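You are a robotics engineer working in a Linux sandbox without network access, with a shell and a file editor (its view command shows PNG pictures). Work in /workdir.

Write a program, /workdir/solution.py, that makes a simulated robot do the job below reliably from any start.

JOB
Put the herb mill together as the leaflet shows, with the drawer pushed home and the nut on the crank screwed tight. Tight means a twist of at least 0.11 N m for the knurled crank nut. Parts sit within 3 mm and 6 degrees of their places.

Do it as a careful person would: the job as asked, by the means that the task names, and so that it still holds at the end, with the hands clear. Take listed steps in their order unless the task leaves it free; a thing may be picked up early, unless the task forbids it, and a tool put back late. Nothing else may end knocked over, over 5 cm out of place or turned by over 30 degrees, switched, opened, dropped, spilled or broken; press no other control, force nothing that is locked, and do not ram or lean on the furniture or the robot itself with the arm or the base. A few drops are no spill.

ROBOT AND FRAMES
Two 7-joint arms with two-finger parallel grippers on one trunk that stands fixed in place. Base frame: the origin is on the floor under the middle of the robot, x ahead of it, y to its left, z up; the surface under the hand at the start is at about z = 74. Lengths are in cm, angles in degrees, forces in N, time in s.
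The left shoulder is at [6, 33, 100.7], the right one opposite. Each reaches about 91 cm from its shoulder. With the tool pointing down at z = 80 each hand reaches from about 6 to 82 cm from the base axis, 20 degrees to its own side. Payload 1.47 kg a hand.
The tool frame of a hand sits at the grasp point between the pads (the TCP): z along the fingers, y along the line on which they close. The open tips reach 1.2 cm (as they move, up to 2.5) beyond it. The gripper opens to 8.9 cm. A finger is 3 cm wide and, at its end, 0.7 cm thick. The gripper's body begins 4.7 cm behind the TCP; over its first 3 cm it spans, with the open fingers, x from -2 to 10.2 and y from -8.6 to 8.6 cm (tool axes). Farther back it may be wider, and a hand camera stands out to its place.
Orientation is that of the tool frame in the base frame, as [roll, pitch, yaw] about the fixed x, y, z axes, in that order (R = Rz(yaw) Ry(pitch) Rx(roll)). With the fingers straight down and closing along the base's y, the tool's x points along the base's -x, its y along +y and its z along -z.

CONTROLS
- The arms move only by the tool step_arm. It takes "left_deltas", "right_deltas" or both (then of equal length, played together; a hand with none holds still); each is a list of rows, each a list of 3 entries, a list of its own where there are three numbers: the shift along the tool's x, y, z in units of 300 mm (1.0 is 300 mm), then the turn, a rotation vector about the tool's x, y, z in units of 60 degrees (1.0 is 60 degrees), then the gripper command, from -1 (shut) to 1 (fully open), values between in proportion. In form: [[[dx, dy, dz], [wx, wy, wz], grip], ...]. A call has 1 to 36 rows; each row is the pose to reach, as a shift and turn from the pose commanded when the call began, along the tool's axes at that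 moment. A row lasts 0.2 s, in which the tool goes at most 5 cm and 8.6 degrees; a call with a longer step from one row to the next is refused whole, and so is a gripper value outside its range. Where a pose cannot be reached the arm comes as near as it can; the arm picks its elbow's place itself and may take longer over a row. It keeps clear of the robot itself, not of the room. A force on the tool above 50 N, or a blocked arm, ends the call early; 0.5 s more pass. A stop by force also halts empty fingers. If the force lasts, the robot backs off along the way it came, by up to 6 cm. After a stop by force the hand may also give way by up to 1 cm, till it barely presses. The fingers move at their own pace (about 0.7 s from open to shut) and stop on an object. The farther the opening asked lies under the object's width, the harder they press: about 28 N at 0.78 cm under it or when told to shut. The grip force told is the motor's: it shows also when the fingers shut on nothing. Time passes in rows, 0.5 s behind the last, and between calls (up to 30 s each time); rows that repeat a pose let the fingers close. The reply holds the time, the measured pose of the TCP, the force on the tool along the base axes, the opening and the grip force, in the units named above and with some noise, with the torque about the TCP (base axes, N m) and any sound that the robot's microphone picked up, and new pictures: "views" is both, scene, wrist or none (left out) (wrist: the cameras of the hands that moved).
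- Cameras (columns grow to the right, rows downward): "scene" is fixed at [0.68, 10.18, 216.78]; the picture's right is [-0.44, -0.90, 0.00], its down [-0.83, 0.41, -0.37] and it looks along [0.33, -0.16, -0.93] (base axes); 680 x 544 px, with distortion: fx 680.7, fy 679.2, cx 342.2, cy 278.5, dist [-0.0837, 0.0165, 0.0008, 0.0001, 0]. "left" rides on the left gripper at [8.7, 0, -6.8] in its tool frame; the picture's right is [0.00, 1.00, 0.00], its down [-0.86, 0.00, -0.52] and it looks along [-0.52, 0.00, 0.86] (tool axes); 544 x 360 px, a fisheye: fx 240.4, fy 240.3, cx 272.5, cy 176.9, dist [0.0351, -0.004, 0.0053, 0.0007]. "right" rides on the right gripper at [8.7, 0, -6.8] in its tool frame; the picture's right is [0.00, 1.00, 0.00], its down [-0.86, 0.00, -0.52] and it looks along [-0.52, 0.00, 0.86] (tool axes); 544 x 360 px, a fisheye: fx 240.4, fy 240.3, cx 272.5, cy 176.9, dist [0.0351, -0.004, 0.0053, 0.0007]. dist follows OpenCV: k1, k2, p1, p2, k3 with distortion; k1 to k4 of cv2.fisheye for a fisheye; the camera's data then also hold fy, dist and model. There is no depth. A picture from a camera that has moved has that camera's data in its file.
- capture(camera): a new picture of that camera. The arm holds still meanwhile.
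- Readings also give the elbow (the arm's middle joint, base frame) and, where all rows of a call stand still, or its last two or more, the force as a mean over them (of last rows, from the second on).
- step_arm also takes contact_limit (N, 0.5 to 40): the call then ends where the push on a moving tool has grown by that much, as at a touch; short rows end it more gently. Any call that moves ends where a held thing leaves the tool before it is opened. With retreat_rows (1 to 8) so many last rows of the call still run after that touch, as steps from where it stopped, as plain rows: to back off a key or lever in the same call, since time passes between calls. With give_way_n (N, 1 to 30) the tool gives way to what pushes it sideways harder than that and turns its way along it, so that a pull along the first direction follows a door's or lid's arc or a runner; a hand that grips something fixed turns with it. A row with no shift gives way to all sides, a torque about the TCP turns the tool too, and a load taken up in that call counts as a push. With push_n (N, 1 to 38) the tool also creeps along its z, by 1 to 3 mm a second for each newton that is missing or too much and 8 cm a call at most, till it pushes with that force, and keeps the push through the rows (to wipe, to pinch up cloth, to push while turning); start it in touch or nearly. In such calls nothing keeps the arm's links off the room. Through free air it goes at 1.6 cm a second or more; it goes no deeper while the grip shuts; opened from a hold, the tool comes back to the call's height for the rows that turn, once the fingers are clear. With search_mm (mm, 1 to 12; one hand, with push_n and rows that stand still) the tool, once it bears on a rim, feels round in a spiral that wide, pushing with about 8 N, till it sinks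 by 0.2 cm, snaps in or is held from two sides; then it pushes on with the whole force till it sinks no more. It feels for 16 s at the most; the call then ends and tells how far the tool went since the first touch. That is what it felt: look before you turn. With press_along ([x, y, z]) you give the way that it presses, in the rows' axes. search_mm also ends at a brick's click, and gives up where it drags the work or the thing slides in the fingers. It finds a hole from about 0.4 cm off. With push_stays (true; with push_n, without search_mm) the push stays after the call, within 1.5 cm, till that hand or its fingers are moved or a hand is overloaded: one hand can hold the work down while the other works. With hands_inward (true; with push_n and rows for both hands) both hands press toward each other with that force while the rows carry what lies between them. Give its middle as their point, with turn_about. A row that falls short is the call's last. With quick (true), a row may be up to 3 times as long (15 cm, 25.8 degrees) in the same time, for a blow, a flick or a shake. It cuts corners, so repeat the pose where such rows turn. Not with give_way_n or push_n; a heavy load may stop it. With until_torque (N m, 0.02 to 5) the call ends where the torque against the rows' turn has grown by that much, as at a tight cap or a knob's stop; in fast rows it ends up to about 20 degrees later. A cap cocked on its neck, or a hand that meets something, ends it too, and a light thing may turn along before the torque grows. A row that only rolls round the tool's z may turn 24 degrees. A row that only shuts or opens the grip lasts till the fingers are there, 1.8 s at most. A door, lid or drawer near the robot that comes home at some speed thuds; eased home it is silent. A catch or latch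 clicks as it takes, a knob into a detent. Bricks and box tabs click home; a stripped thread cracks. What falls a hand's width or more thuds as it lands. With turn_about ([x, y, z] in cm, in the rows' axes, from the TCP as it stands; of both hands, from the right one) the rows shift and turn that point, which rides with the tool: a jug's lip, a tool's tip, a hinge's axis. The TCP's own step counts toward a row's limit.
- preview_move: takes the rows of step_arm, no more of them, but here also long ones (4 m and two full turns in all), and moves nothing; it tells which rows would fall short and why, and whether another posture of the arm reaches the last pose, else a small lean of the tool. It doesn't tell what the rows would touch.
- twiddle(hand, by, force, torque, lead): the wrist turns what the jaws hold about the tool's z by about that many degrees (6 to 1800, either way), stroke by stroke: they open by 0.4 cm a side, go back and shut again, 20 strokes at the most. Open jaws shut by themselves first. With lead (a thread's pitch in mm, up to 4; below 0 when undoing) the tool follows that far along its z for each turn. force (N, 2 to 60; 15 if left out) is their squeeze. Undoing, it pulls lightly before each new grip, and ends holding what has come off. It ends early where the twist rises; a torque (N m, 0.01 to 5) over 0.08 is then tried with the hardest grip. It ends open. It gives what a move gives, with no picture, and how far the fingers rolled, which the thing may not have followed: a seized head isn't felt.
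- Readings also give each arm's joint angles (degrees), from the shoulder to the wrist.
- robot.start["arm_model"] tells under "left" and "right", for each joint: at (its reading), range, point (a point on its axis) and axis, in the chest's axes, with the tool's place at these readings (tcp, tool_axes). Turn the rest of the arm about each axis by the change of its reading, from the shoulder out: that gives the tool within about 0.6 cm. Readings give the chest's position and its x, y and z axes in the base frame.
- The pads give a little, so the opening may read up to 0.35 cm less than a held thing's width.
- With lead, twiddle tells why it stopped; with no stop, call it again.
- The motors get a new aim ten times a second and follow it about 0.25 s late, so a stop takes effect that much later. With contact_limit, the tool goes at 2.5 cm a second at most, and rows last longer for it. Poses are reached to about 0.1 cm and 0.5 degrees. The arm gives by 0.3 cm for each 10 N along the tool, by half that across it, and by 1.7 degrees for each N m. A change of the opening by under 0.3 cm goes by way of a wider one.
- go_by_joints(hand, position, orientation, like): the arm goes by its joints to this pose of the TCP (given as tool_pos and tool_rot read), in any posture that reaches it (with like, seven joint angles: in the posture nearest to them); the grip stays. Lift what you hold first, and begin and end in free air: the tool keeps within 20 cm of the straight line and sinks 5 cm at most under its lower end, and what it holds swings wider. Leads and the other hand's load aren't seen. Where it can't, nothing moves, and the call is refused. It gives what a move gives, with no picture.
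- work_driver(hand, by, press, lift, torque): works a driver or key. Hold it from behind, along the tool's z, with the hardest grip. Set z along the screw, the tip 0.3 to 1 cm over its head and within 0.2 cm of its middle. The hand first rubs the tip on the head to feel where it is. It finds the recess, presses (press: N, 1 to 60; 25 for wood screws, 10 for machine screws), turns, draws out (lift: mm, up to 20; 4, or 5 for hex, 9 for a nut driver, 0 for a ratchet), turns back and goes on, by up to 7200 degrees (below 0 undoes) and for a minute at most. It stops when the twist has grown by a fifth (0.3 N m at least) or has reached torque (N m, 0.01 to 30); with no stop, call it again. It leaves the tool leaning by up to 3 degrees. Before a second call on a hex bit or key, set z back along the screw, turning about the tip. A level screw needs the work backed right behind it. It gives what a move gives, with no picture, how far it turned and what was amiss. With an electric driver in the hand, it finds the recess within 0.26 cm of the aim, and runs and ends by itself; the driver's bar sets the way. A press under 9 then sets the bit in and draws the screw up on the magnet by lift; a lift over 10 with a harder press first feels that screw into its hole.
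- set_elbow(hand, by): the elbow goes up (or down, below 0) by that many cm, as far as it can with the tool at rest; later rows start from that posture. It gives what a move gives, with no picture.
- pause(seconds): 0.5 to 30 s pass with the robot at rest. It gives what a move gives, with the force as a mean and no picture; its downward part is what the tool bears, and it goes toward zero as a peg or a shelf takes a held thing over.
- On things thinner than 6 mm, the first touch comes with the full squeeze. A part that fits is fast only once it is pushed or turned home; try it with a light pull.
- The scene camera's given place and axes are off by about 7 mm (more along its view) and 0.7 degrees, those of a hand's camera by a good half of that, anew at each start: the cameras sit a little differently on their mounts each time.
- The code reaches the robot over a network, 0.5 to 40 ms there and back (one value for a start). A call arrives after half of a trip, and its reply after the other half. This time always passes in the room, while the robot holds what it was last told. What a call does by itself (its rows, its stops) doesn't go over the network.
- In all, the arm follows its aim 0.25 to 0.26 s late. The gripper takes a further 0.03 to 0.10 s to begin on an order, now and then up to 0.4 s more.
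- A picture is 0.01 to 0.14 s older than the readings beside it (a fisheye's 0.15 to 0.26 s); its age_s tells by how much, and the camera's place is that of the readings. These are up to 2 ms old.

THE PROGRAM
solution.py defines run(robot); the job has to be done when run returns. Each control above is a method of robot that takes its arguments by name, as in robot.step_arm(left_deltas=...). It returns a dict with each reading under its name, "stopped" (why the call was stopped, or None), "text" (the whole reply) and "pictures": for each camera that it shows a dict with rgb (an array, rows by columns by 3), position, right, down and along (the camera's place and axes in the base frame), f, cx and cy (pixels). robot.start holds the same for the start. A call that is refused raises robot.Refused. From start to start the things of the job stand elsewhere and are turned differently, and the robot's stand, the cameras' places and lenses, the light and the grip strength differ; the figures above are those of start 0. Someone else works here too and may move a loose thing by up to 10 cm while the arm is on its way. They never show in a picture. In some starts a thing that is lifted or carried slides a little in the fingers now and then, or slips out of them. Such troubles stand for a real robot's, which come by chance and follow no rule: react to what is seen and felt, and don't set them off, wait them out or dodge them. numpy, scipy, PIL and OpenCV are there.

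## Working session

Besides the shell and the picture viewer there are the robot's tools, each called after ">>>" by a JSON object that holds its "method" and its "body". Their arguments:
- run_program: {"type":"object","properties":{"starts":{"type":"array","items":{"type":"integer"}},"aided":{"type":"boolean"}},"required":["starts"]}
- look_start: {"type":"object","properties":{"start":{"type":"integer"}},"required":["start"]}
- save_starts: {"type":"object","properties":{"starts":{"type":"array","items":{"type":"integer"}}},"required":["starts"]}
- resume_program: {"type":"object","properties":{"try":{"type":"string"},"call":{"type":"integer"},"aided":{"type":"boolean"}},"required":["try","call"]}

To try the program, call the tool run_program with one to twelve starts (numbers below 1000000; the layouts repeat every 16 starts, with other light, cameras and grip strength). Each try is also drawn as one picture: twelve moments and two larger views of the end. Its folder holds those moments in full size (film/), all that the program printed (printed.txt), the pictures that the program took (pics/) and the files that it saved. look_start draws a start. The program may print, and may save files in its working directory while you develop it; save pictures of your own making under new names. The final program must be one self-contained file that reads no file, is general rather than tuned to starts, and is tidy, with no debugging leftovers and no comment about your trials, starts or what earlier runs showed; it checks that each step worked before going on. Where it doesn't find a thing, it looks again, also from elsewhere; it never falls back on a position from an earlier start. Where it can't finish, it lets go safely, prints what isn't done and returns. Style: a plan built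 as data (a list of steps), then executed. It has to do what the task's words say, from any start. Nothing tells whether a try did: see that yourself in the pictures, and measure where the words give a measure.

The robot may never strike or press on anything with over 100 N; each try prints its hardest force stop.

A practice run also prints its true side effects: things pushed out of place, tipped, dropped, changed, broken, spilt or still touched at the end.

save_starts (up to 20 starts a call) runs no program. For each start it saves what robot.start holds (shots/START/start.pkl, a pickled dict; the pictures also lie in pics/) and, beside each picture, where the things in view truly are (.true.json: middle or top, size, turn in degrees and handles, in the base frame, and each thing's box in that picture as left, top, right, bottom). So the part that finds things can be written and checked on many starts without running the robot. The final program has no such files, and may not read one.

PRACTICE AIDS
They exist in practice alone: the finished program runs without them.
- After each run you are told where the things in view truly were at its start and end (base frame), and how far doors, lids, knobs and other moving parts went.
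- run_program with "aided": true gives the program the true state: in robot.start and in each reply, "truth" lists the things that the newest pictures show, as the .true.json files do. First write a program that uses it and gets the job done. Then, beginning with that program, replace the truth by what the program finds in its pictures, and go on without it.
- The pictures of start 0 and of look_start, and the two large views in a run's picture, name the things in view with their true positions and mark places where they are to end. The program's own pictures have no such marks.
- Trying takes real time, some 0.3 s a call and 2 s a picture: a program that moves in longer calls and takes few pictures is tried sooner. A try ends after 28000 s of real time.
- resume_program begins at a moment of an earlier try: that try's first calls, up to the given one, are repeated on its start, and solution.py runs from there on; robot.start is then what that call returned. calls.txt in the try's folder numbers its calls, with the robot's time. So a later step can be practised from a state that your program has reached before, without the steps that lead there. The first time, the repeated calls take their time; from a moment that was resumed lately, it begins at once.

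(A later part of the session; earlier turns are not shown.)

```bash
cd /workdir && cat src/6_planning.py src/2b_parts.py
```

```text
# ------------------------------------------------------------------------------------- planning

HOVER, TRAVEL_GAP, SHOVES = 5.0, 2.0, (5, 9)
MARGIN_COSTS = {1.5: 0, 0.75: 8, 0.3: 25, 0: 60}
LEANS = (0, 8, 16, 24, 32, 45, 58, 70, 90, 110, 122, 135, 148, 164, 180)
TIPPINGS = (0, 20, 35, 72, 80, 90, 180)
DRAWER_RELEASE = 3.9
BLOCKER_BEARINGS = (105, 95, 115, 85, 125, 75, 135)


def lift_needed(heights, tool, cloud):
    """How far a cloud of points that rides with the tool dips into the things below it."""
    points = place(tool, cloud)
    return float(np.max(heights[cells_of(points)] - points[:, 2]))


def plan_route(heights, hand, line, cloud, keep_low):
    """Rows that follow a line of poses but pass over everything, straight or in a bow round what is tall."""
    start, goal = line[0], line[-1]
    across = np.cross(origin(goal) - origin(start), UP)
    apart = np.abs(np.subtract.outer(range(len(line)), range(len(line))))
    routes = []
    for bow in (0, 0.2, -0.2, 0.4, -0.4):
        poses = [shift(*bow * np.sin(np.pi * i / (len(line) - 1)) * across) @ pose for i, pose in enumerate(line)]
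        levels = np.array([pose[2, 3] for pose in poses])
        floors = np.full(len(poses), min(levels)) if keep_low else levels
        needs = np.maximum(levels + [lift_needed(heights, pose, cloud) + TRAVEL_GAP for pose in poses], floors)
        needs[[0, -1]] = np.maximum(needs[[0, -1]], levels[[0, -1]])
        needs = np.max(needs - 2.5 * np.maximum(apart - 1, 0), axis=1)
        poses = [shift(z=need - level) @ pose for pose, need, level in zip(poses, needs, levels)]
        beyond = sum(norm(wrist_of(hand, pose)) > MOST_STRETCH or not reachable(hand, pose) for pose in poses)
        routes.append((10 * abs(bow) + np.mean(needs) + np.max(needs) + 3 * beyond, poses))
    poses = min(routes, key=lambda route: route[0])[1]
    stops = [start, poses[0], *poses, poses[-1], goal, goal]
    return [row for a, b in zip(stops, stops[1:]) for row in between(a, b, 4.6, 8.3)]


def aimed(target, distance, orientation):
    """The tool pose in an orientation from which the camera faces a target."""
    eye = orientation @ MOUNT
    return shift(*target - distance * eye[:3, 2] - origin(eye)) @ orientation


def plan_viewpoint(scene, hand, target, distance, subject=(), turned=0, lean=30):
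    """The free pose nearest to the wish from which, if at all, nothing but the subject stands before the target."""
    heights, screens = scene.ceiling(), scene.heights(0.5, subject)
    ahead, tools = bearing(hand, target), []
    options = product((0, 2, 4, 7, 10, 14), range(-120, 121, 30), range(0, 70, 5))
    for further, by, tipped in sorted(options, key=lambda o: 4 * o[0] + abs(o[1]) / 3 + abs(o[2] - lean)):
        tool = aimed(target, distance + further, pointing(ahead + turned + by, leaning(tipped, ahead)))
        if reachable(hand, tool) and lift_needed(heights, tool, hand_cloud(FULL_OPENING)) < -TRAVEL_GAP:
            sight = target + np.linspace(0.12, 1, 60)[:, None] * (origin(tool @ MOUNT) - target)
            if lift_needed(screens, np.eye(4), sight) < 0:
                return tool
            tools.append(tool)
    if not tools:
        raise Setback(f"the {hand} hand finds no place to look from")
    return tools[0]


@dataclass
class Grasp:
    """A part in a hand: tool is the tool's pose in the part's frame, goal the pose the part is taken to.

    sag is how much lower than that the part may hang.
    """
    name: str
    hand: str
    grip: Grip
    tool: np.ndarray
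    goal: np.ndarray = None
    sag: float = 0.0

    def cloud(self):
        skin = place(inverse(self.tool), SHAPES[self.name].skin(0.4))
        return np.vstack([skin, 2 * skin + (0, 0, self.sag / 2)]) if self.sag else skin

    def clears_part(self):
        hand = place(self.tool, np.vstack([hand_cloud(self.grip.opening), hand_cloud(self.grip.width + 0.4)]))
        return not SHAPES[self.name].holds(hand[norm(hand) < 14], 0.05).any()


@lru_cache(maxsize=None)
def grasps_of(name, fitting):
    """Each way to hold a part, as (cost, grip, the tool's pose in the part's frame)."""
    part, grasps = PARTS[name], []
    leans = sorted({side * lean for lean in LEANS for side in (1, -1) if lean <= part.lean or not fitting})
    for rank, grip in enumerate(part.grips):
        for yaw, lean, aside, depth in product(grip.yaws, leans, (0, 0.9, -0.9), DEPTHS):
            cost = 12 * rank + 12 * abs(aside) + 25 * (DEPTHS[0] - depth)
            if not fitting or (grip.fits and (lean or not cost)):
                grasps.append((cost, grip, grip.tool(yaw, lean, aside, depth)))
    return grasps


def approach_of(name, goal, fitting):
    """The poses that a part passes on its last stretch to a goal."""
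    if not fitting:
        return [goal, shift(z=HOVER) @ goal]
    part = PARTS[name]
    entry = goal @ shift(*-(part.lead_in + 1.5) * np.array(part.way))
    return [goal @ shift(y=-DRAWER_RELEASE) if name == DRAWER else goal, entry, shift(z=1.5) @ entry]


def can_deliver(hand, grip, tool, poses, heights, spare=0.0):
    return (all(reachable(hand, pose @ tool, spare) for pose in poses)
            and all(lift_needed(heights, pose @ tool, hand_cloud(grip.opening)) < -0.05 for pose in poses))


def can_raise(pose):
    """Whether some hand can take a part that lies on its side from the end that belongs on top."""
    top = heading(pose[:3, 2])
    tool = shift(*origin(pose) + 3 * UP) @ pointing(top, leaning(32, top + 180))
    return any(reachable(hand, shift(z=HOVER) @ tool, 1) for hand in HANDS)


def plan_goal(grasp, goals, heights, fitting, tipping=0):
    """The best of some goals to which a grasp can take its part. tipping tilts the part about the pads."""
    name, hand, tool = grasp.name, grasp.hand, grasp.tool
    if tipping:
        tip_over = min((turn(*side * tipping * tool[:3, 1]) for side in (1, -1)), key=lambda by: (by @ tool)[2, 2])
        if place(resting(name, tip_over) @ tool, hand_cloud(grasp.grip.opening))[:, 2].min() < TABLE:
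            return None
        goals = [(cost, lying(name, tip_over, *place(goal, SHAPES[name].middle)[:2], yaw_of(goal)))
                 for cost, goal in goals]
        goals = [(cost, goal) for cost, goal in goals if tipping != 90 or can_raise(goal)]
    for _, goal in sorted(goals, key=lambda goal: goal[0] + abs(twist(hand, goal[1] @ tool)) / 25):
        if can_deliver(hand, grasp.grip, tool, approach_of(name, goal, fitting), heights):
            return goal
    return None


def free_grasps(scene, name, hands, fitting):
    """The grasps for which there is room where the part lies, best first."""
    pose, options = scene.pose(name), []
    on_axis = norm((origin(pose) - origin(scene.pose(BODY)))[:2]) < 1
    around = {margin: scene.heights(margin, [name, *scene.mill()] if on_axis else [name]) for margin in MARGIN_COSTS}
    for hand, (cost, grip, tool) in product(hands, grasps_of(name, fitting)):
        at = pose @ tool
        if at[2, 2] < -0.5 and abs(at[2, 1]) < 0.5 and reachable(hand, at) and reachable(hand, shift(z=HOVER) @ at):
            cost += angle_between(at[:3, 2], -UP) + 30 * abs(at[2, 1])
            cost += abs(twist(hand, at)) / 25 + norm(wrist_of(hand, at)) / 4
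            options += [(cost + extra, margin, Grasp(name, hand, grip, tool)) for margin, extra in MARGIN_COSTS.items()]
    seen = set()
    for _, margin, grasp in sorted(options, key=lambda option: option[0]):
        grip, at, key = grasp.grip, pose @ grasp.tool, (grasp.hand, id(grasp.tool))
        widths = grip.opening, (grip.opening + grip.width) / 2, grip.width
        if key not in seen and all(lift_needed(around[margin], at, hand_cloud(width)) < -0.05 for width in widths):
            seen.add(key)
            if grasp.clears_part():
                yield grasp


def plan_grasp(scene, name, goals, fitting):
    """The best grasp that is free both at the part and at one of the goals listed for its hand.

    A part that has fallen over is set down as nearly upright as the hand can turn it in one go.
    """
    heights = scene.heights(0.75, [name, *scene.mill()] if fitting else [name])
    tilt = 0 if fitting or name == SPINDLE else tilt_of(scene.pose(name))
    for tipping in (angle for angle in TIPPINGS if angle < tilt - 30 or angle == 90 * round(tilt / 90)):
        for grasp in free_grasps(scene, name, goals, fitting):
            grasp.goal = plan_goal(grasp, goals[grasp.hand], heights, fitting, tipping)
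            if grasp.goal is not None:
                return grasp
    return None


def hands_for(name):
    """The right hand screws the nut, since the left one has to block the crank."""
    return ("right",) if name == NUT else HANDS


def fitters(name, body, heights, spare=0.0):
    """The hands that can fit a part with the body in a pose."""
    grip = PARTS[name].grips[0]
    upright = [(grip, grip.tool(yaw)) for yaw in grip.yaws]
    seat = seats_of(name, body)[0]
    return [hand for hand in hands_for(name)
            if any(can_deliver(hand, *grasp, approach_of(name, seat, True), heights, spare) for grasp in upright)]


def elbow_room(free):
    """How far each cell is from the nearest one that is not free."""
    return cv2.distanceTransform(np.uint8(free), cv2.DIST_L2, 5) * CELL


def plan_spots(scene, name, site, keep_out):
    """Bare places from which a part can be taken and fitted, for each hand that might bring it there."""
    shape, heights = SHAPES[name], scene.heights(0.75, [name])
    takers = fitters(name, site, scene.heights(0.75, scene.movable()))
    attitude = PARTS[name].fallen[0] if name == SPINDLE else np.eye(4)
    grasps = [grasp for grasp in grasps_of(name, True) if (attitude @ grasp[2])[2, 2] < -0.85
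              and abs((attitude @ grasp[2])[2, 1]) < 0.1]

    def handy(pose):
        return any(can_deliver(hand, grip, tool, approach_of(name, pose, False), heights, spare=1)
                   and any(reachable(hand, seat @ tool) for seat in seats_of(name, site))
                   for hand, (_, grip, tool) in product(takers, grasps))

    radius = norm(((shape.points - shape.middle) @ attitude[:3, :3].T)[:, :2]).max()
    room = elbow_room(scene.bare & (heights < TABLE + 0.1) & ~keep_out) - radius
    ranges = {hand: norm((CELLS - SHOULDER[hand])[..., :2]) for hand in HANDS}
    fair = (room > 1.8) & (elbow_room(heights < TABLE + 7) > 12)
    fair &= np.any([np.abs(ranges[hand] - 48) < 14 for hand in takers], axis=0)
    distances = norm((CELLS - place(scene.pose(name), shape.middle))[..., :2])
    spots = {hand: [] for hand in HANDS}
    for hand in HANDS:
        costs = distances / 4 + 2 * np.maximum(5 - room, 0) + np.abs(ranges[hand] - 52) / 4
        costs[~fair | (np.abs(ranges[hand] - 50) > 16) | (SIDE[hand] * CELLS[..., 1] < 4 - MOST_CROSSING)] = np.inf
        for _ in range(4):
            cell = np.unravel_index(costs.argmin(), GRID)
            if np.isfinite(costs[cell]):
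                poses = [lying(name, attitude, *CELLS[cell][:2], yaw) for yaw in range(0, 360, 30)]
                spots[hand] += [(costs[cell], pose) for pose in poses if handy(pose)]
                costs[norm(CELLS - CELLS[cell]) < 7] = np.inf
        if name == SPINDLE and norm(origin(scene.pose(name)) - origin(scene.stand)) > 1:
            spots[hand] += [(0, scene.stand @ turn(z=yaw)) for yaw in ROUND]
    return spots


def plan_shove(scene, name):
    """Shut fingers push a part that no hand can take further into the open. Returns (hand, start, end)."""
    points, fingers = place(scene.pose(name), SHAPES[name].points), hand_cloud(0.0)
    middle, floor = points.mean(axis=0), points[:, 2].min()
    others, everything = scene.heights(0.3, [name]), scene.heights(0.3)
    room = np.minimum(elbow_room(scene.table & (others < TABLE + 2)), 12)
    leans = [np.zeros(3)] + [leaning(angle, way) for angle in (20, 40) for way in range(0, 360, 45)]

    def cost(way, length):
        track = points + np.linspace(1, length, 8)[:, None, None] * towards(way)
        return 60 * np.mean(others[cells_of(track)] > floor + 0.2) - room[cells_of(track[-1])].mean()

    for way, length in sorted(product(range(0, 360, 15), SHOVES), key=lambda option: cost(*option))[:30]:
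        in_line = points[np.abs((points - middle) @ towards(way + 90)) < 0.8]
        behind = middle + (np.min((in_line - middle) @ towards(way), initial=0) - 2) * towards(way)
        for lean, yaw, rise in product(leans, SQUARELY, (0.25, 1.2)):
            start = shift(*behind[:2]) @ pointing(way + yaw, lean) @ shift(z=-tip(0))
            start = shift(z=floor + rise - place(start, fingers)[:, 2].min()) @ start
            end = shift(*length * towards(way)) @ start
            if (floor + rise + 0.4 < in_line[:, 2].max(initial=0) and lift_needed(everything, start, fingers) < 0
                    and all(lift_needed(others, pose, fingers) < 0 for pose in between(start, end, 1, 8))):
                for hand in HANDS:
                    if all(reachable(hand, shift(z=z) @ pose) for pose in (start, end) for z in (0, HOVER)):
                        return hand, start, end
    raise Setback(f"no hand can get at the {name}")


def work_area(body, site):
    """The cells that the body crosses on its way to the site, and those the drawer needs in front of it."""
    base = Box(6.6, 6.6, 0).corners()
    runway = Box(5, (-19, -6), 0).corners()
    return area_of(np.vstack([place(body, base), place(site, base)]), 2) | area_of(place(site, runway), 2)


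def in_the_way(scene, area, spared=()):
    return [name for name in scene.loose()
            if name not in spared and area[cells_of(place(scene.pose(name), SHAPES[name].points))].any()]


PUSH_OPENING = 6.0


def plan_push(body, site, heights):
    """Open fingers hook behind a side or a corner of the body's top and draw it. Returns (hand, start, end)."""
    line = origin(site) - origin(body)
    yaw = heading(-line) + wrap(yaw_of(body) - heading(-line), 45)
    edge = 7.7 - PUSH_OPENING / 2 if abs(wrap(yaw - yaw_of(body), 90)) > 20 else 5.45
    start = shift(*origin(body) + (edge + 0.7) * towards(yaw) + 9 * UP) @ pointing(yaw, leaning(24, yaw)) @ shift(x=1.47)
    end = shift(*line * (1 + 1.3 / norm(line))) @ start
    poses = [shift(z=HOVER) @ start, start, end, shift(z=HOVER) @ end]
    for hand in sorted(HANDS, key=lambda hand: norm(wrist_of(hand, start))):
        if (all(reachable(hand, pose) for pose in poses)
                and all(lift_needed(heights, pose, hand_cloud(PUSH_OPENING)) < 0 for pose in between(start, end, 3, 8) + [start])):
            return hand, start, end
    return None


def plan_site(scene):
    """Where to build the mill: a place near the body at which both hands can work. Returns (site, push)."""
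    body = scene.pose(BODY)
    fixed = scene.heights(0.75, scene.movable())
    spindle = [SPINDLE] if is_flat(scene.pose(SPINDLE)) else []

    def workable(site, spare):
        tops = {hand: shift(*origin(site) + 26.5 * UP) @ pointing(bearing(hand, origin(site))) for hand in HANDS}
        return all(reachable(hand, top, spare) for hand, top in tops.items()) and fitters(DRAWER, site, fixed, spare)

    if workable(body, 0.3):
        return body, None
    options = []
    for x, y in product(range(42, 63, 2), range(-14, 15, 2)):
        site = standing(x, y, yaw_of(body))
        distance, takers = norm(origin(site) - origin(body)), workable(site, 2.0)
        if distance > 1.5 and takers:
            base = Box(6.6, 6.6, 0).corners()
            track = area_of(np.vstack([place(body, base), place(site, base)]), 0.5) & ~area_of(place(body, base), 0.75)
            push = plan_push(body, site, fixed)
            if push and (scene.ground[track] == TABLE).all() and scene.table[track].all():
                crowd = len(in_the_way(scene, work_area(body, site), spindle))
                handover = nearest_hand(origin(scene.pose(DRAWER))) not in takers
                options.append((distance + 6 * (crowd + handover), site, push))
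    if not options:
        raise Setback("there is no place to build the mill that both hands reach")
    return min(options, key=lambda option: option[0])[1:]


# ---------------------------------------------------------------------------- the mill and the hand

BODY, DRAWER, RING, SPINDLE = "body", "drawer", "ring burr", "spindle"
HOPPER, COVER, CRANK, NUT = "hopper", "cover", "crank", "nut"

COLLAR = Lathe([(2.78, 9), (2.78, 9.7)], [(2.35, 9), (2.35, 9.7)], slot=0.5)
LUGS = Box((2.2, 2.85), 0.35, (0, 0.58)), Box((-2.85, -2.2), 0.35, (0, 0.58))

# Each origin is at the foot. The body's mouth and the drawer's knob face -y, the crank's arm is along x.
SHAPES = {
    BODY: Shape(Box(6.58, 6.58, (0, 1.1)), Box(5.18, 5.18, (1.1, 7)), Box(5.45, 5.45, (7, 9)), COLLAR),
    DRAWER: Shape(Box(3.6, (-3.66, -2.91), (0, 4.4)), Box(2.42, (-2.91, 5.55), (0, 0.37)),
                  Box((2.42, 2.8), (-2.91, 6.1), (0, 3.88)), Box((-2.8, -2.42), (-2.91, 6.1), (0, 3.88)),
                  Box(2.42, (5.55, 6.1), (0, 3.88)),
                  Lathe([(0.48, 3.66), (0.48, 4.72), (0.98, 4.73), (0.98, 6.07)], pose=shift(z=2.15) @ turn(x=90))),
    RING: Shape(Lathe([(2.25, 0), (2.25, 2.2)], [(1.58, 0), (1.77, 2.2)]), *LUGS),
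    SPINDLE: Shape(Lathe([(0.48, 0), (0.48, 2)]), Lathe([(1.45, 2), (1.45, 2.2), (0.7, 4.1)]),
                   Lathe([(0.58, 4.1), (0.58, 10.74)]), Box(0.41, 0.41, (10.74, 11.67)),
                   Lathe([(0.38, 11.67), (0.38, 12.85), (0.3, 12.96)])),
    HOPPER: Shape(Lathe([(2.67, 0), (2.67, 1.45), (3, 2.6), (3, 5.6)],
                        [(2.42, 0), (2.42, 0.9), (1.85, 0.91), (1.85, 1.04), (2.38, 1.39), (2.75, 2.6), (2.75, 5.6)])),
    COVER: Shape(Lathe([(2.6, 0), (2.6, 0.57), (3, 0.58), (3, 1.08), (1.31, 1.09), (1.31, 2.44)],
                       [(0.61, 0), (0.61, 2.44)])),
    CRANK: Shape(Box(1.08, (0.48, 1.08), (0, 0.9)), Box(1.08, (-1.08, -0.48), (0, 0.9)),
                 Box((0.48, 1.08), 0.48, (0, 0.9)), Box((-1.08, -0.48), 0.48, (0, 0.9)), Box((1.08, 8), 0.72, (0, 0.3)),
                 Lathe([(1, 0.3), (1.2, 1), (1.2, 3.3), (0.8, 3.8)], pose=shift(x=7.35))),
    NUT: Shape(Lathe([(1, 0), (1, 0.49), (1.4, 0.5), (1.4, 1.47), (1.22, 1.79)])),
}
STAND = Shape(Lathe([(2.6, -0.2), (2.6, 2)]))
BOARD_FLOOR, BOARD_RIM, STAND_FLOOR, BODY_TOP, TALLEST_PART = 0.8, 1.1, 1.0, 9.0, 14.0
BOARD = Shape(Box(13.5, 10, (0, BOARD_RIM)))

# The small features that tell how a thing is turned, and the turns to try.
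DETAILS = {BODY: (Shape(COLLAR), (0, 90)), RING: (Shape(*LUGS), range(0, 180, 6))}
DEPTHS = (0.45, 0.15)


@dataclass(frozen=True)
class Grip:
    """A way to take a part: the spot in its own frame that lies between the pads, and the yaws about it."""
    spot: tuple
    width: float
    opening: float
    yaws: tuple = tuple(range(0, 360, 15))
    fits: bool = True

    def tool(self, yaw=0, lean=0, aside=0, depth=DEPTHS[0]):
        """The tool's pose in the part's frame, with the finger tips at some depth beyond the spot."""
        return shift(*self.spot) @ turn(z=yaw) @ turn(y=lean) @ turn(x=180) @ shift(aside, 0, depth - tip(self.width))


@dataclass(frozen=True)
class Part:
    """How a part goes into the mill, in the body's frame, and how it may lie after a fall.

    It begins to enter lead_in before its seat. Within last_gap of the seat it is past every rim.
    """
    seat: tuple
    lead_in: float
    last_gap: float
    yaws: tuple
    grips: tuple
    fallen: tuple = ()
    lean: float = 0
    twists: tuple = ()
    way: tuple = (0, 0, -1)
    nose: tuple = (0, 0, 0)


ROUND, SQUARELY = tuple(range(0, 360, 45)), (0, 90, 180, 270)
ON_SIDE, UPSIDE_DOWN = turn(x=90), turn(x=180)
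PARTS = {
    DRAWER: Part((0, -2.29, 2.2), 9.3, 0.3, (0,),
                 (Grip((0, -1.2, 1.95), 5.6, 8, (90, 270)), Grip((0, 5.83, 2.25), 0.55, 3, (0, 180), fits=False)),
                 (turn(y=90), turn(y=-90), UPSIDE_DOWN), way=(0, 1, 0), nose=(0, 6.1, 0)),
    RING: Part((0, 0, 9), 1.0, 0.35, (0, 180), (Grip((0, 0, 1.35), 4.5, 7),),
               (ON_SIDE, UPSIDE_DOWN), twists=(3, -3, 7, -7)),
    SPINDLE: Part((0, 0, 7), 2.6, 0.8, ROUND,
                  (Grip((0, 0, 8.95), 1.2, 3.6), Grip((0, 0, 6.5), 1.2, 3),
                   Grip((0, 0, 0.3), 1, 3, fits=False), Grip((0, 0, 11.4), 1.1, 3, fits=False)),
                  (turn(x=95.7),), lean=70),
    HOPPER: Part((0, 0, 10.2), 1.3, 0.45, ROUND, (Grip((0, 0, 3.65), 6, 8.4),), (ON_SIDE, UPSIDE_DOWN)),
    COVER: Part((0, 0, 15.2), 5.1, 0.3, ROUND, (Grip((0, 0, 1.75), 2.6, 5), Grip((0, 0, 0.83), 6, 8.4, fits=False)),
                (turn(x=141), UPSIDE_DOWN)),
    CRANK: Part((0, 0, 17.75), 2.5, 0.45, SQUARELY,
                (Grip((0, 0, 0.6), 2.2, 4.7, (0, 180)), Grip((7.35, 0, 1.95), 2.4, 5, fits=False)),
                (ON_SIDE, turn(x=-90), turn(y=160)), twists=(12, -12, 25, -25, 40)),
    NUT: Part((0, 0, 18.68), 1.7, 0.2, ROUND, (Grip((0, 0, 1), 2.8, 5),), (ON_SIDE, UPSIDE_DOWN)),
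}


def seats_of(name, body):
    return [body @ shift(*PARTS[name].seat) @ turn(z=yaw) for yaw in PARTS[name].yaws]


def resting(name, pose, level=TABLE):
    """A pose moved up or down till the part touches a level."""
    return shift(z=level - place(pose, SHAPES[name].points)[:, 2].min()) @ pose


def lying(name, attitude, x, y, yaw, level=TABLE):
    """The pose in which a part rests in some attitude with its middle over a point."""
    return resting(name, standing(x, y, yaw) @ attitude @ shift(*-SHAPES[name].middle), level)


FULL_OPENING = 8.9


def tip(width):
    """How far the finger tips reach beyond the TCP at an opening."""
    return float(np.interp(width, [0.35, 1.46, 3, 4.5, 6, 7.46, 8.9], [2.48, 2.54, 2.5, 2.35, 2.1, 1.74, 1.24]))


def finger_blocks(width):
    """Both fingers with their linkage, in the tool frame."""
    half, end = width / 2, tip(width)
    sizes = [(1.5, 0.8, (end - 3.3, end)), (1.6, 2.0, (end - 4.8, end - 3.3)), (1.7, 4.2, (-4.7, end - 4.8))]
    return [Box(x, sorted((side * half, side * (half + thick))), z) for x, thick, z in sizes for side in (1, -1)]


@lru_cache(maxsize=None)
def hand_cloud(width):
    """Points all over the fingers, knuckles, palm, camera and wrist, in the tool frame."""
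    body = (Box(2.2, 5.3 + 0.4 * width, (-9, -3.4)), Box((-5, 4), 5.5, (-17, -7.7)),
            Box((3, 10.8), 3, (-12.5, -5.5)), Box(5, 5, (-24, -17)))
    return np.vstack([Shape(box).skin(0.6) for box in finger_blocks(width)] + [Shape(box).skin(1.1) for box in body])
```

```bash
cd /workdir && cat src/1_core.py src/4_arms.py src/3b_hunt.py
```

```text
"""Puts the herb mill together with two arms and their hand cameras.

Lengths are in cm, angles in degrees and forces in N. A pose is a 4 x 4 matrix in the base frame.
The job is the list PLAN at the end of this file; run() executes it step by step.
"""
from contextlib import suppress
from dataclasses import dataclass, replace
from functools import lru_cache
from itertools import product

import cv2
import numpy as np
from scipy.spatial.transform import Rotation

TABLE = 74.0
HANDS = ("left", "right")
SIDE = {"left": 1, "right": -1}
OTHER = {"left": "right", "right": "left"}
UP = np.array([0.0, 0.0, 1.0])


class Setback(Exception):
    """A step did not work out. The plan looks at the table again and repeats the step."""


# ---------------------------------------------------------------------------------------- poses

def shift(x=0.0, y=0.0, z=0.0):
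    pose = np.eye(4)
    pose[:3, 3] = x, y, z
    return pose


def turn(x=0.0, y=0.0, z=0.0):
    """The pose that turns by a rotation vector."""
    pose = np.eye(4)
    pose[:3, :3] = cv2.Rodrigues(np.radians(np.array([x, y, z], float)))[0]
    return pose


def turn_of(pose):
    return np.degrees(cv2.Rodrigues(np.ascontiguousarray(pose[:3, :3]))[0].ravel())


def inverse(pose):
    back = np.eye(4)
    back[:3, :3] = pose[:3, :3].T
    back[:3, 3] = -pose[:3, 3] @ pose[:3, :3]
    return back


def place(pose, points):
    return np.asarray(points, float) @ pose[:3, :3].T + pose[:3, 3]


def origin(pose):
    return pose[:3, 3]


def norm(vectors):
    return np.linalg.norm(vectors, axis=-1)


def wrap(angle, period=360):
    return (angle + period / 2) % period - period / 2


def heading(vector):
    return np.degrees(np.arctan2(vector[1], vector[0]))


def towards(angle):
    return np.array([np.cos(np.radians(angle)), np.sin(np.radians(angle)), 0.0])


def angle_between(a, b):
    return np.degrees(np.arccos(np.clip(a @ b, -1, 1)))


def standing(x, y, yaw=0.0, z=TABLE):
    return shift(x, y, z) @ turn(z=yaw)


def yaw_of(pose):
    return heading(pose[:3, 0])


def tilt_of(pose):
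    return angle_between(pose[:3, 2], UP)


def pointing(yaw=0.0, lean=(0.0, 0.0, 0.0)):
    """A tool that points down with its camera towards yaw, then leans by a level rotation vector."""
    return turn(*lean) @ turn(z=yaw) @ turn(x=180)


def leaning(angle, bearing):
    """The lean that swings the fingers of such a tool towards a bearing."""
    return angle * towards(bearing - 90)


def yaw_and_lean(tool):
    axis = np.cross(-UP, tool[:3, 2])
    lean = axis / max(norm(axis), 1e-9) * angle_between(tool[:3, 2], -UP)
    return yaw_of(turn(*-lean) @ tool), lean


# ----------------------------------------------------------------------------------------- arms

SHOULDER = {"left": np.array([6.0, 33.0, 100.7]), "right": np.array([6.0, -33.0, 100.7])}
UPPER_ARM, FOREARM, FOREARM_CRANK, HAND_LENGTH, WRIST_OFFSET = 29.8, 35.1, 12.8, 24.7, 7.6
LEAST_STRETCH, MOST_STRETCH, LEAST_BEND, MOST_TWIST, MOST_CROSSING = 22, 62.8, 12, 125, 20
REST = {hand: shift(56, 44 * SIDE[hand], 103) @ pointing() for hand in HANDS}
REST_JOINTS, WIDEST_ELBOW = [-12, 6, 0, 99, 0, 75, -12], 46
SHORT = "the arm does not reach that far"


def bearing(hand, point):
    return heading(point - SHOULDER[hand])


def nearest_hand(point):
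    return min(HANDS, key=lambda hand: norm(point - SHOULDER[hand]))


def twist(hand, tool):
    """How far the camera is turned from the direction in which the arm stretches."""
    return wrap(yaw_and_lean(tool)[0] - bearing(hand, origin(tool)))


def wrist_of(hand, tool):
    """The line from the shoulder to the wrist."""
    arm = origin(tool) - HAND_LENGTH * tool[:3, 2] - SHOULDER[hand]
    across = arm - (arm @ tool[:3, 2]) * tool[:3, 2]
    return arm - WRIST_OFFSET * across / norm(across)


def reachable(hand, tool, spare=0.0):
    """Whether the arm gets there with its elbow up and its wrist well bent, so that it keeps its posture."""
    wrist = wrist_of(hand, tool)
    stretch = norm(wrist)
    if not LEAST_STRETCH < stretch < MOST_STRETCH - spare or SIDE[hand] * tool[1, 3] < -MOST_CROSSING:
        return False
    inner = np.arccos((stretch ** 2 + FOREARM ** 2 - UPPER_ARM ** 2) / (2 * stretch * FOREARM))
    slope = np.arcsin(wrist[2] / stretch) - inner - np.radians(FOREARM_CRANK)
    below = np.sin(slope) * towards(heading(wrist)) - np.cos(slope) * UP
    return angle_between(tool[:3, 2], below) < 90 - LEAST_BEND and abs(twist(hand, tool)) < MOST_TWIST


def between(start, goal, step, swing):
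    """The poses along the shortest way from start to goal."""
    line, rotation = origin(goal) - origin(start), turn_of(inverse(start) @ goal)
    count = int(np.ceil(max(norm(line) / step, norm(rotation) / swing, 1)))
    return [shift(*t * line) @ start @ turn(*t * rotation) for t in np.arange(1, count + 1) / count]


class Arms:
    """Moves the two hands by absolute poses and keeps their latest readings."""

    def __init__(self, robot):
        self.robot = robot
        self.reading = robot.start
        self.aim = {hand: self.pose(hand) for hand in HANDS}
        self.grip = {hand: FULL_OPENING for hand in HANDS}

    def pose(self, hand):
        roll, pitch, yaw = self.reading[f"{hand}_tool_rot"]
        return shift(*self.reading[f"{hand}_tool_pos"]) @ turn(z=yaw) @ turn(y=pitch) @ turn(x=roll)

    def width(self, hand):
        return self.reading[f"{hand}_grip_width"]

    def sweep(self, hand, goal):
        """The poses from here to a goal, with the wrist turning the way round that its range allows."""
        start, wrist = self.aim[hand], SIDE[hand] * self.reading[f"{hand}_joint angles"][6]
        yaw = wrist + wrap(twist(hand, start) - wrist) + bearing(hand, origin(start))
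        roll = twist(hand, goal) + bearing(hand, origin(goal)) - yaw
        lean = yaw_and_lean(start)[1]
        line, tipping = origin(goal) - origin(start), yaw_and_lean(goal)[1] - lean
        count = int(np.ceil(max(norm(line) / 3, np.hypot(norm(tipping), abs(roll) + norm(tipping) / 3) / 8, 1)))
        return [shift(*origin(start) + t * line) @ pointing(yaw + t * roll, lean + t * tipping)
                for t in np.linspace(0, 1, count + 1)]

    def play(self, paths, **options):
        """Runs one list of poses for each hand given. Returns why it ended early, or None."""
        count = max(len(path) for path in paths.values())
        for first in range(0, count, 36):
            rows = {}
            for hand, path in paths.items():
                poses = [path[min(i, len(path) - 1)] for i in range(first, min(first + 36, count))]
                grip = float(np.clip(2 * self.grip[hand] / FULL_OPENING - 1, -1, 1))
                steps = [inverse(self.aim[hand]) @ pose for pose in poses]
                rows[f"{hand}_deltas"] = [[(origin(step) / 30).tolist(), (turn_of(step) / 60).tolist(), grip]
                                          for step in steps]
            self.reading = self.robot.step_arm(**rows, **options)
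            ends = {hand: path[min(first + 36, len(path)) - 1] for hand, path in paths.items()}
            errors = [inverse(end) @ self.pose(hand) for hand, end in ends.items()]
            short = "out of reach" in self.reading["text"] and any(
                norm(origin(error)) > 0.5 or norm(turn_of(error)) > 2 for error in errors)
            stopped = self.reading["stopped"] or (SHORT if short else None)
            yielded = "push_n" in options or "give_way_n" in options
            self.aim.update({hand: self.pose(hand) for hand in paths} if stopped or yielded else ends)
            if stopped:
                return stopped
        return None

    def move(self, hand, goal, step=3.0, swing=8.0, hold=0, **options):
        return self.play({hand: between(self.aim[hand], goal, step, swing) + hold * [goal]}, **options)

    def nudge(self, hand, by, **options):
        return self.move(hand, shift(*by) @ self.aim[hand], **options)

    def set_grip(self, hand, width):
        self.grip[hand] = width
        self.play({hand: [self.aim[hand]]})

    def home_in(self, hand, goal, lever=(0, 0, 0), loose=np.zeros(3)):
        """Repeats small moves until a point that rides with the tool is in place, except along loose."""
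        for _ in range(4):
            self.move(hand, goal, step=1.5)
            error = place(self.pose(hand), lever) - place(goal, lever)
            error -= loose * (error @ loose)
            if norm(error) < 0.05:
                break
            self.aim[hand] = shift(*error * 0.6) @ self.aim[hand]

    def twiddle(self, hand, **options):
        self.reading = self.robot.twiddle(hand=hand, **options)
        self.aim[hand], self.grip[hand] = self.pose(hand), self.width(hand)
        return self.reading["stopped"]

    def winding(self, hand):
        """How far the upper arm has rolled away from its resting posture."""
        return abs(self.reading[f"{hand}_joint angles"][2])

    def tuck_elbow(self, hand):
        if SIDE[hand] * self.reading[f"{hand}_elbow"][1] > WIDEST_ELBOW:
            self.reading = self.robot.set_elbow(hand=hand, by=10)

    def straighten(self, hand):
        """Gives a resting arm its resting posture back."""
        if self.winding(hand) > 20:
            self.reading = self.robot.go_by_joints(hand=hand, position=origin(REST[hand]).tolist(),
                                                   orientation=[180, 0, 0], like=REST_JOINTS)
            self.aim[hand] = self.pose(hand)


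@lru_cache(maxsize=None)
def sketches(shape, count=200, size=40):
    """A shape's visible edges from all round: the directions, a few points and tangents for each, and a weight."""
    z, angle = np.linspace(-0.995, 0.995, count), 2.4 * np.arange(count)
    directions = np.c_[np.sqrt(1 - z ** 2) * np.cos(angle), np.sqrt(1 - z ** 2) * np.sin(angle), z]
    edges, lengths = [], []
    for direction in directions:
        eye = shape.middle + 25 * direction
        points, along = shape.edges(eye)
        seen = np.flatnonzero(~shape.hides(points, eye) & (np.abs(along @ direction) < 0.85))
        chosen = seen[np.linspace(0, len(seen) - 1, size).astype(int)]
        edges.append([points[chosen] - shape.middle, along[chosen]])
        lengths.append(len(seen))
    return directions.astype(np.float32), np.array(edges, np.float32), np.array(lengths) / np.mean(lengths)


class Strays:
    """The sharp edges in a view that neither a known thing nor the ignored points account for."""

    def __init__(self, view, things, ignored):
        self.view, self.eye, self.fields = view, np.float32(origin(view.eye)), {}
        known, depth = np.zeros(view.framed.shape, np.uint8), np.full(view.framed.shape, 50, np.float32)
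        for shape, pose in things:
            skin = place(pose, shape.skin(0.2))
            known[view.pixels_of(view.match(shape, pose, 2, things)[0])] = 1
            np.minimum.at(depth, view.pixels_of(skin), norm(skin - self.eye))
        usable = view.framed & ~view.covered_by(view.fingers)
        self.depth = np.where(usable, cv2.erode(depth, np.ones((3, 3))) + 0.8, 0)
        known[view.pixels_of(ignored[self.sees(ignored)])] = 1
        edges = np.dstack(edge_field(view.image, 1))
        slope = np.sqrt(norm(edges)) + 1e-6
        clarity = np.clip((slope - 0.7 * cv2.GaussianBlur(slope, (0, 0), 3) - 0.012) / 0.03, 0, 1)
        self.edges = edges * (clarity * (usable & (cv2.dilate(known, np.ones((5, 5))) == 0)) / slope ** 2)[..., None]

    def sees(self, points):
        return norm(points - self.eye) < self.depth[self.view.pixels_of(points)]

    def density(self, points):
        """How many stray edges there are round each point, and whether the point is in sight."""
        seen = self.sees(points)
        return seen * cv2.GaussianBlur(norm(self.edges), (0, 0), 10)[self.view.pixels_of(points)], seen

    def score(self, shape, middles, turns, blur):
        """How well many poses of a shape agree with the edges, and whether each is in the picture."""
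        if blur not in self.fields:
            field = cv2.GaussianBlur(self.edges, (0, 0), blur) * max(blur, 1.2)
            self.fields[blur] = field / np.maximum(norm(field), 1)[..., None]
        view, scores = self.view, np.zeros(len(middles))
        framed = view.framed[view.pixels_of(middles)]
        middles, turns = middles[framed], turns[framed]
        directions, edges, weights = sketches(shape)
        nearest = (np.einsum("ni,nij->nj", self.eye - middles, turns) @ directions.T).argmax(axis=1)
        back = np.ascontiguousarray(turns.transpose(0, 2, 1))
        points = edges[nearest, 0] @ back + middles[:, None]
        moves = np.stack([view.project(middles + 0.1 * axis) - view.project(middles) for axis in np.eye(3)], axis=1)
        u, v = np.moveaxis(edges[nearest, 1] @ (back @ np.float32(moves)), -1, 0)
        pixels = view.pixels_of(points)
        cosine, sine = np.moveaxis(self.fields[blur][pixels], -1, 0)
        agreement = ((u * u - v * v) * cosine + 2 * u * v * sine) / (u * u + v * v + 1e-9)
        seen = norm(points - self.eye) < self.depth[pixels]
        scores[framed] = weights[nearest] * np.mean(seen * (agreement - 0.1), axis=1)
        return scores, framed


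class Hunt:
    """Seeks a shape that rests on something and may be turned any way.

    Many poses are drawn where there are stray edges; the best of them are varied in ever smaller steps.
    """
    DRAWS = 36000
    ROUNDS = (1200, 0.6, 4), (600, 0.45, 3), (300, 0.3, 2), (100, 0.2, 1.5), (40, 0.12, 1), (20, 0.08, 1)
    chance = np.random.default_rng(0)

    def __init__(self, shape, strays, heights):
        self.shape, self.strays, self.heights = shape, strays, cv2.erode(heights, disc(0.6))
        self.hull = np.float32(shape.points[::len(shape.points) // 80 + 1] - shape.middle)
        self.size = norm(self.hull).max()

    def score(self, middles, turns, blur):
        total, count = np.sum([each.score(self.shape, middles, turns, blur) for each in self.strays], axis=0)
        return total / np.maximum(count, 3)

    def score_of(self, pose):
        return self.score(place(pose, [self.shape.middle]), pose[None, :3, :3], 1)[0]

    def drop(self, spots, turns, blur):
        """Lets each pose down till it touches. Returns rows of its middle and its score."""
        rows = []
        for first in range(0, len(spots), 4000):
            at, matrices = spots[first:first + 4000], np.float32(turns[first:first + 4000].as_matrix())
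            points = self.hull @ matrices.transpose(0, 2, 1)
            levels = np.max(self.heights[cells_of(points[..., :2] + at[:, None])] - points[..., 2], axis=1)
            middles = np.float32(np.c_[at, levels])
            rows.append(np.c_[middles, self.score(middles, matrices, blur)])
        return np.vstack(rows)

    def density(self, area):
        points = np.c_[CELLS[area][:, :2], self.heights[area] + 1.5]
        total, count = np.sum([each.density(points) for each in self.strays], axis=0)
        return total / (count + 1)

    def draw(self, area, attitudes):
        odds = (self.density(area) + 0.01) ** 2
        spots = self.chance.choice(CELLS[area][:, :2], self.DRAWS, p=odds / odds.sum())
        yaws, rolls = self.chance.uniform(0, 2 * np.pi, (2, self.DRAWS // 2, 1)) * UP
        rests = np.array(attitudes)[self.chance.integers(len(attitudes), size=len(yaws)), :3, :3]
        at_rest = Rotation.from_rotvec(yaws) * Rotation.from_matrix(rests) * Rotation.from_rotvec(rolls)
        return spots, Rotation.concatenate([at_rest, Rotation.random(len(yaws), self.chance)])

    def search(self, area, attitudes, count):
        """The best few poses in an area that differ from each other."""
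        spots, turns = self.draw(area, attitudes)
        for kept, step, blur in self.ROUNDS:
            rows = self.drop(spots, turns, blur)
            order = np.argsort(-rows[:, 3])
            traits = np.c_[rows[:, :3], self.size * turns.apply(UP) / 2][order]
            leaders = order[np.sort(np.unique(np.round(traits / 1.2), axis=0, return_index=True)[1])[:kept]]
            parents = np.tile(leaders, 12 + 600 // kept)
            steps = step * self.chance.normal(size=(len(parents), 5))
            steps[:len(leaders)] = 0
            spots = rows[parents, :2] + steps[:, :2]
            ranked, turns = turns[order], Rotation.from_rotvec(steps[:, 2:] / self.size) * turns[parents]
        chosen = [0]
        for index, trait in enumerate(traits):
            if len(chosen) < count and norm(traits[chosen] - trait).min() > 0.8:
                chosen.append(index)
        return [shift(*traits[i, :3]) @ turn(*ranked[i].as_rotvec(degrees=True)) @ shift(*-self.shape.middle)
                for i in chosen]
```

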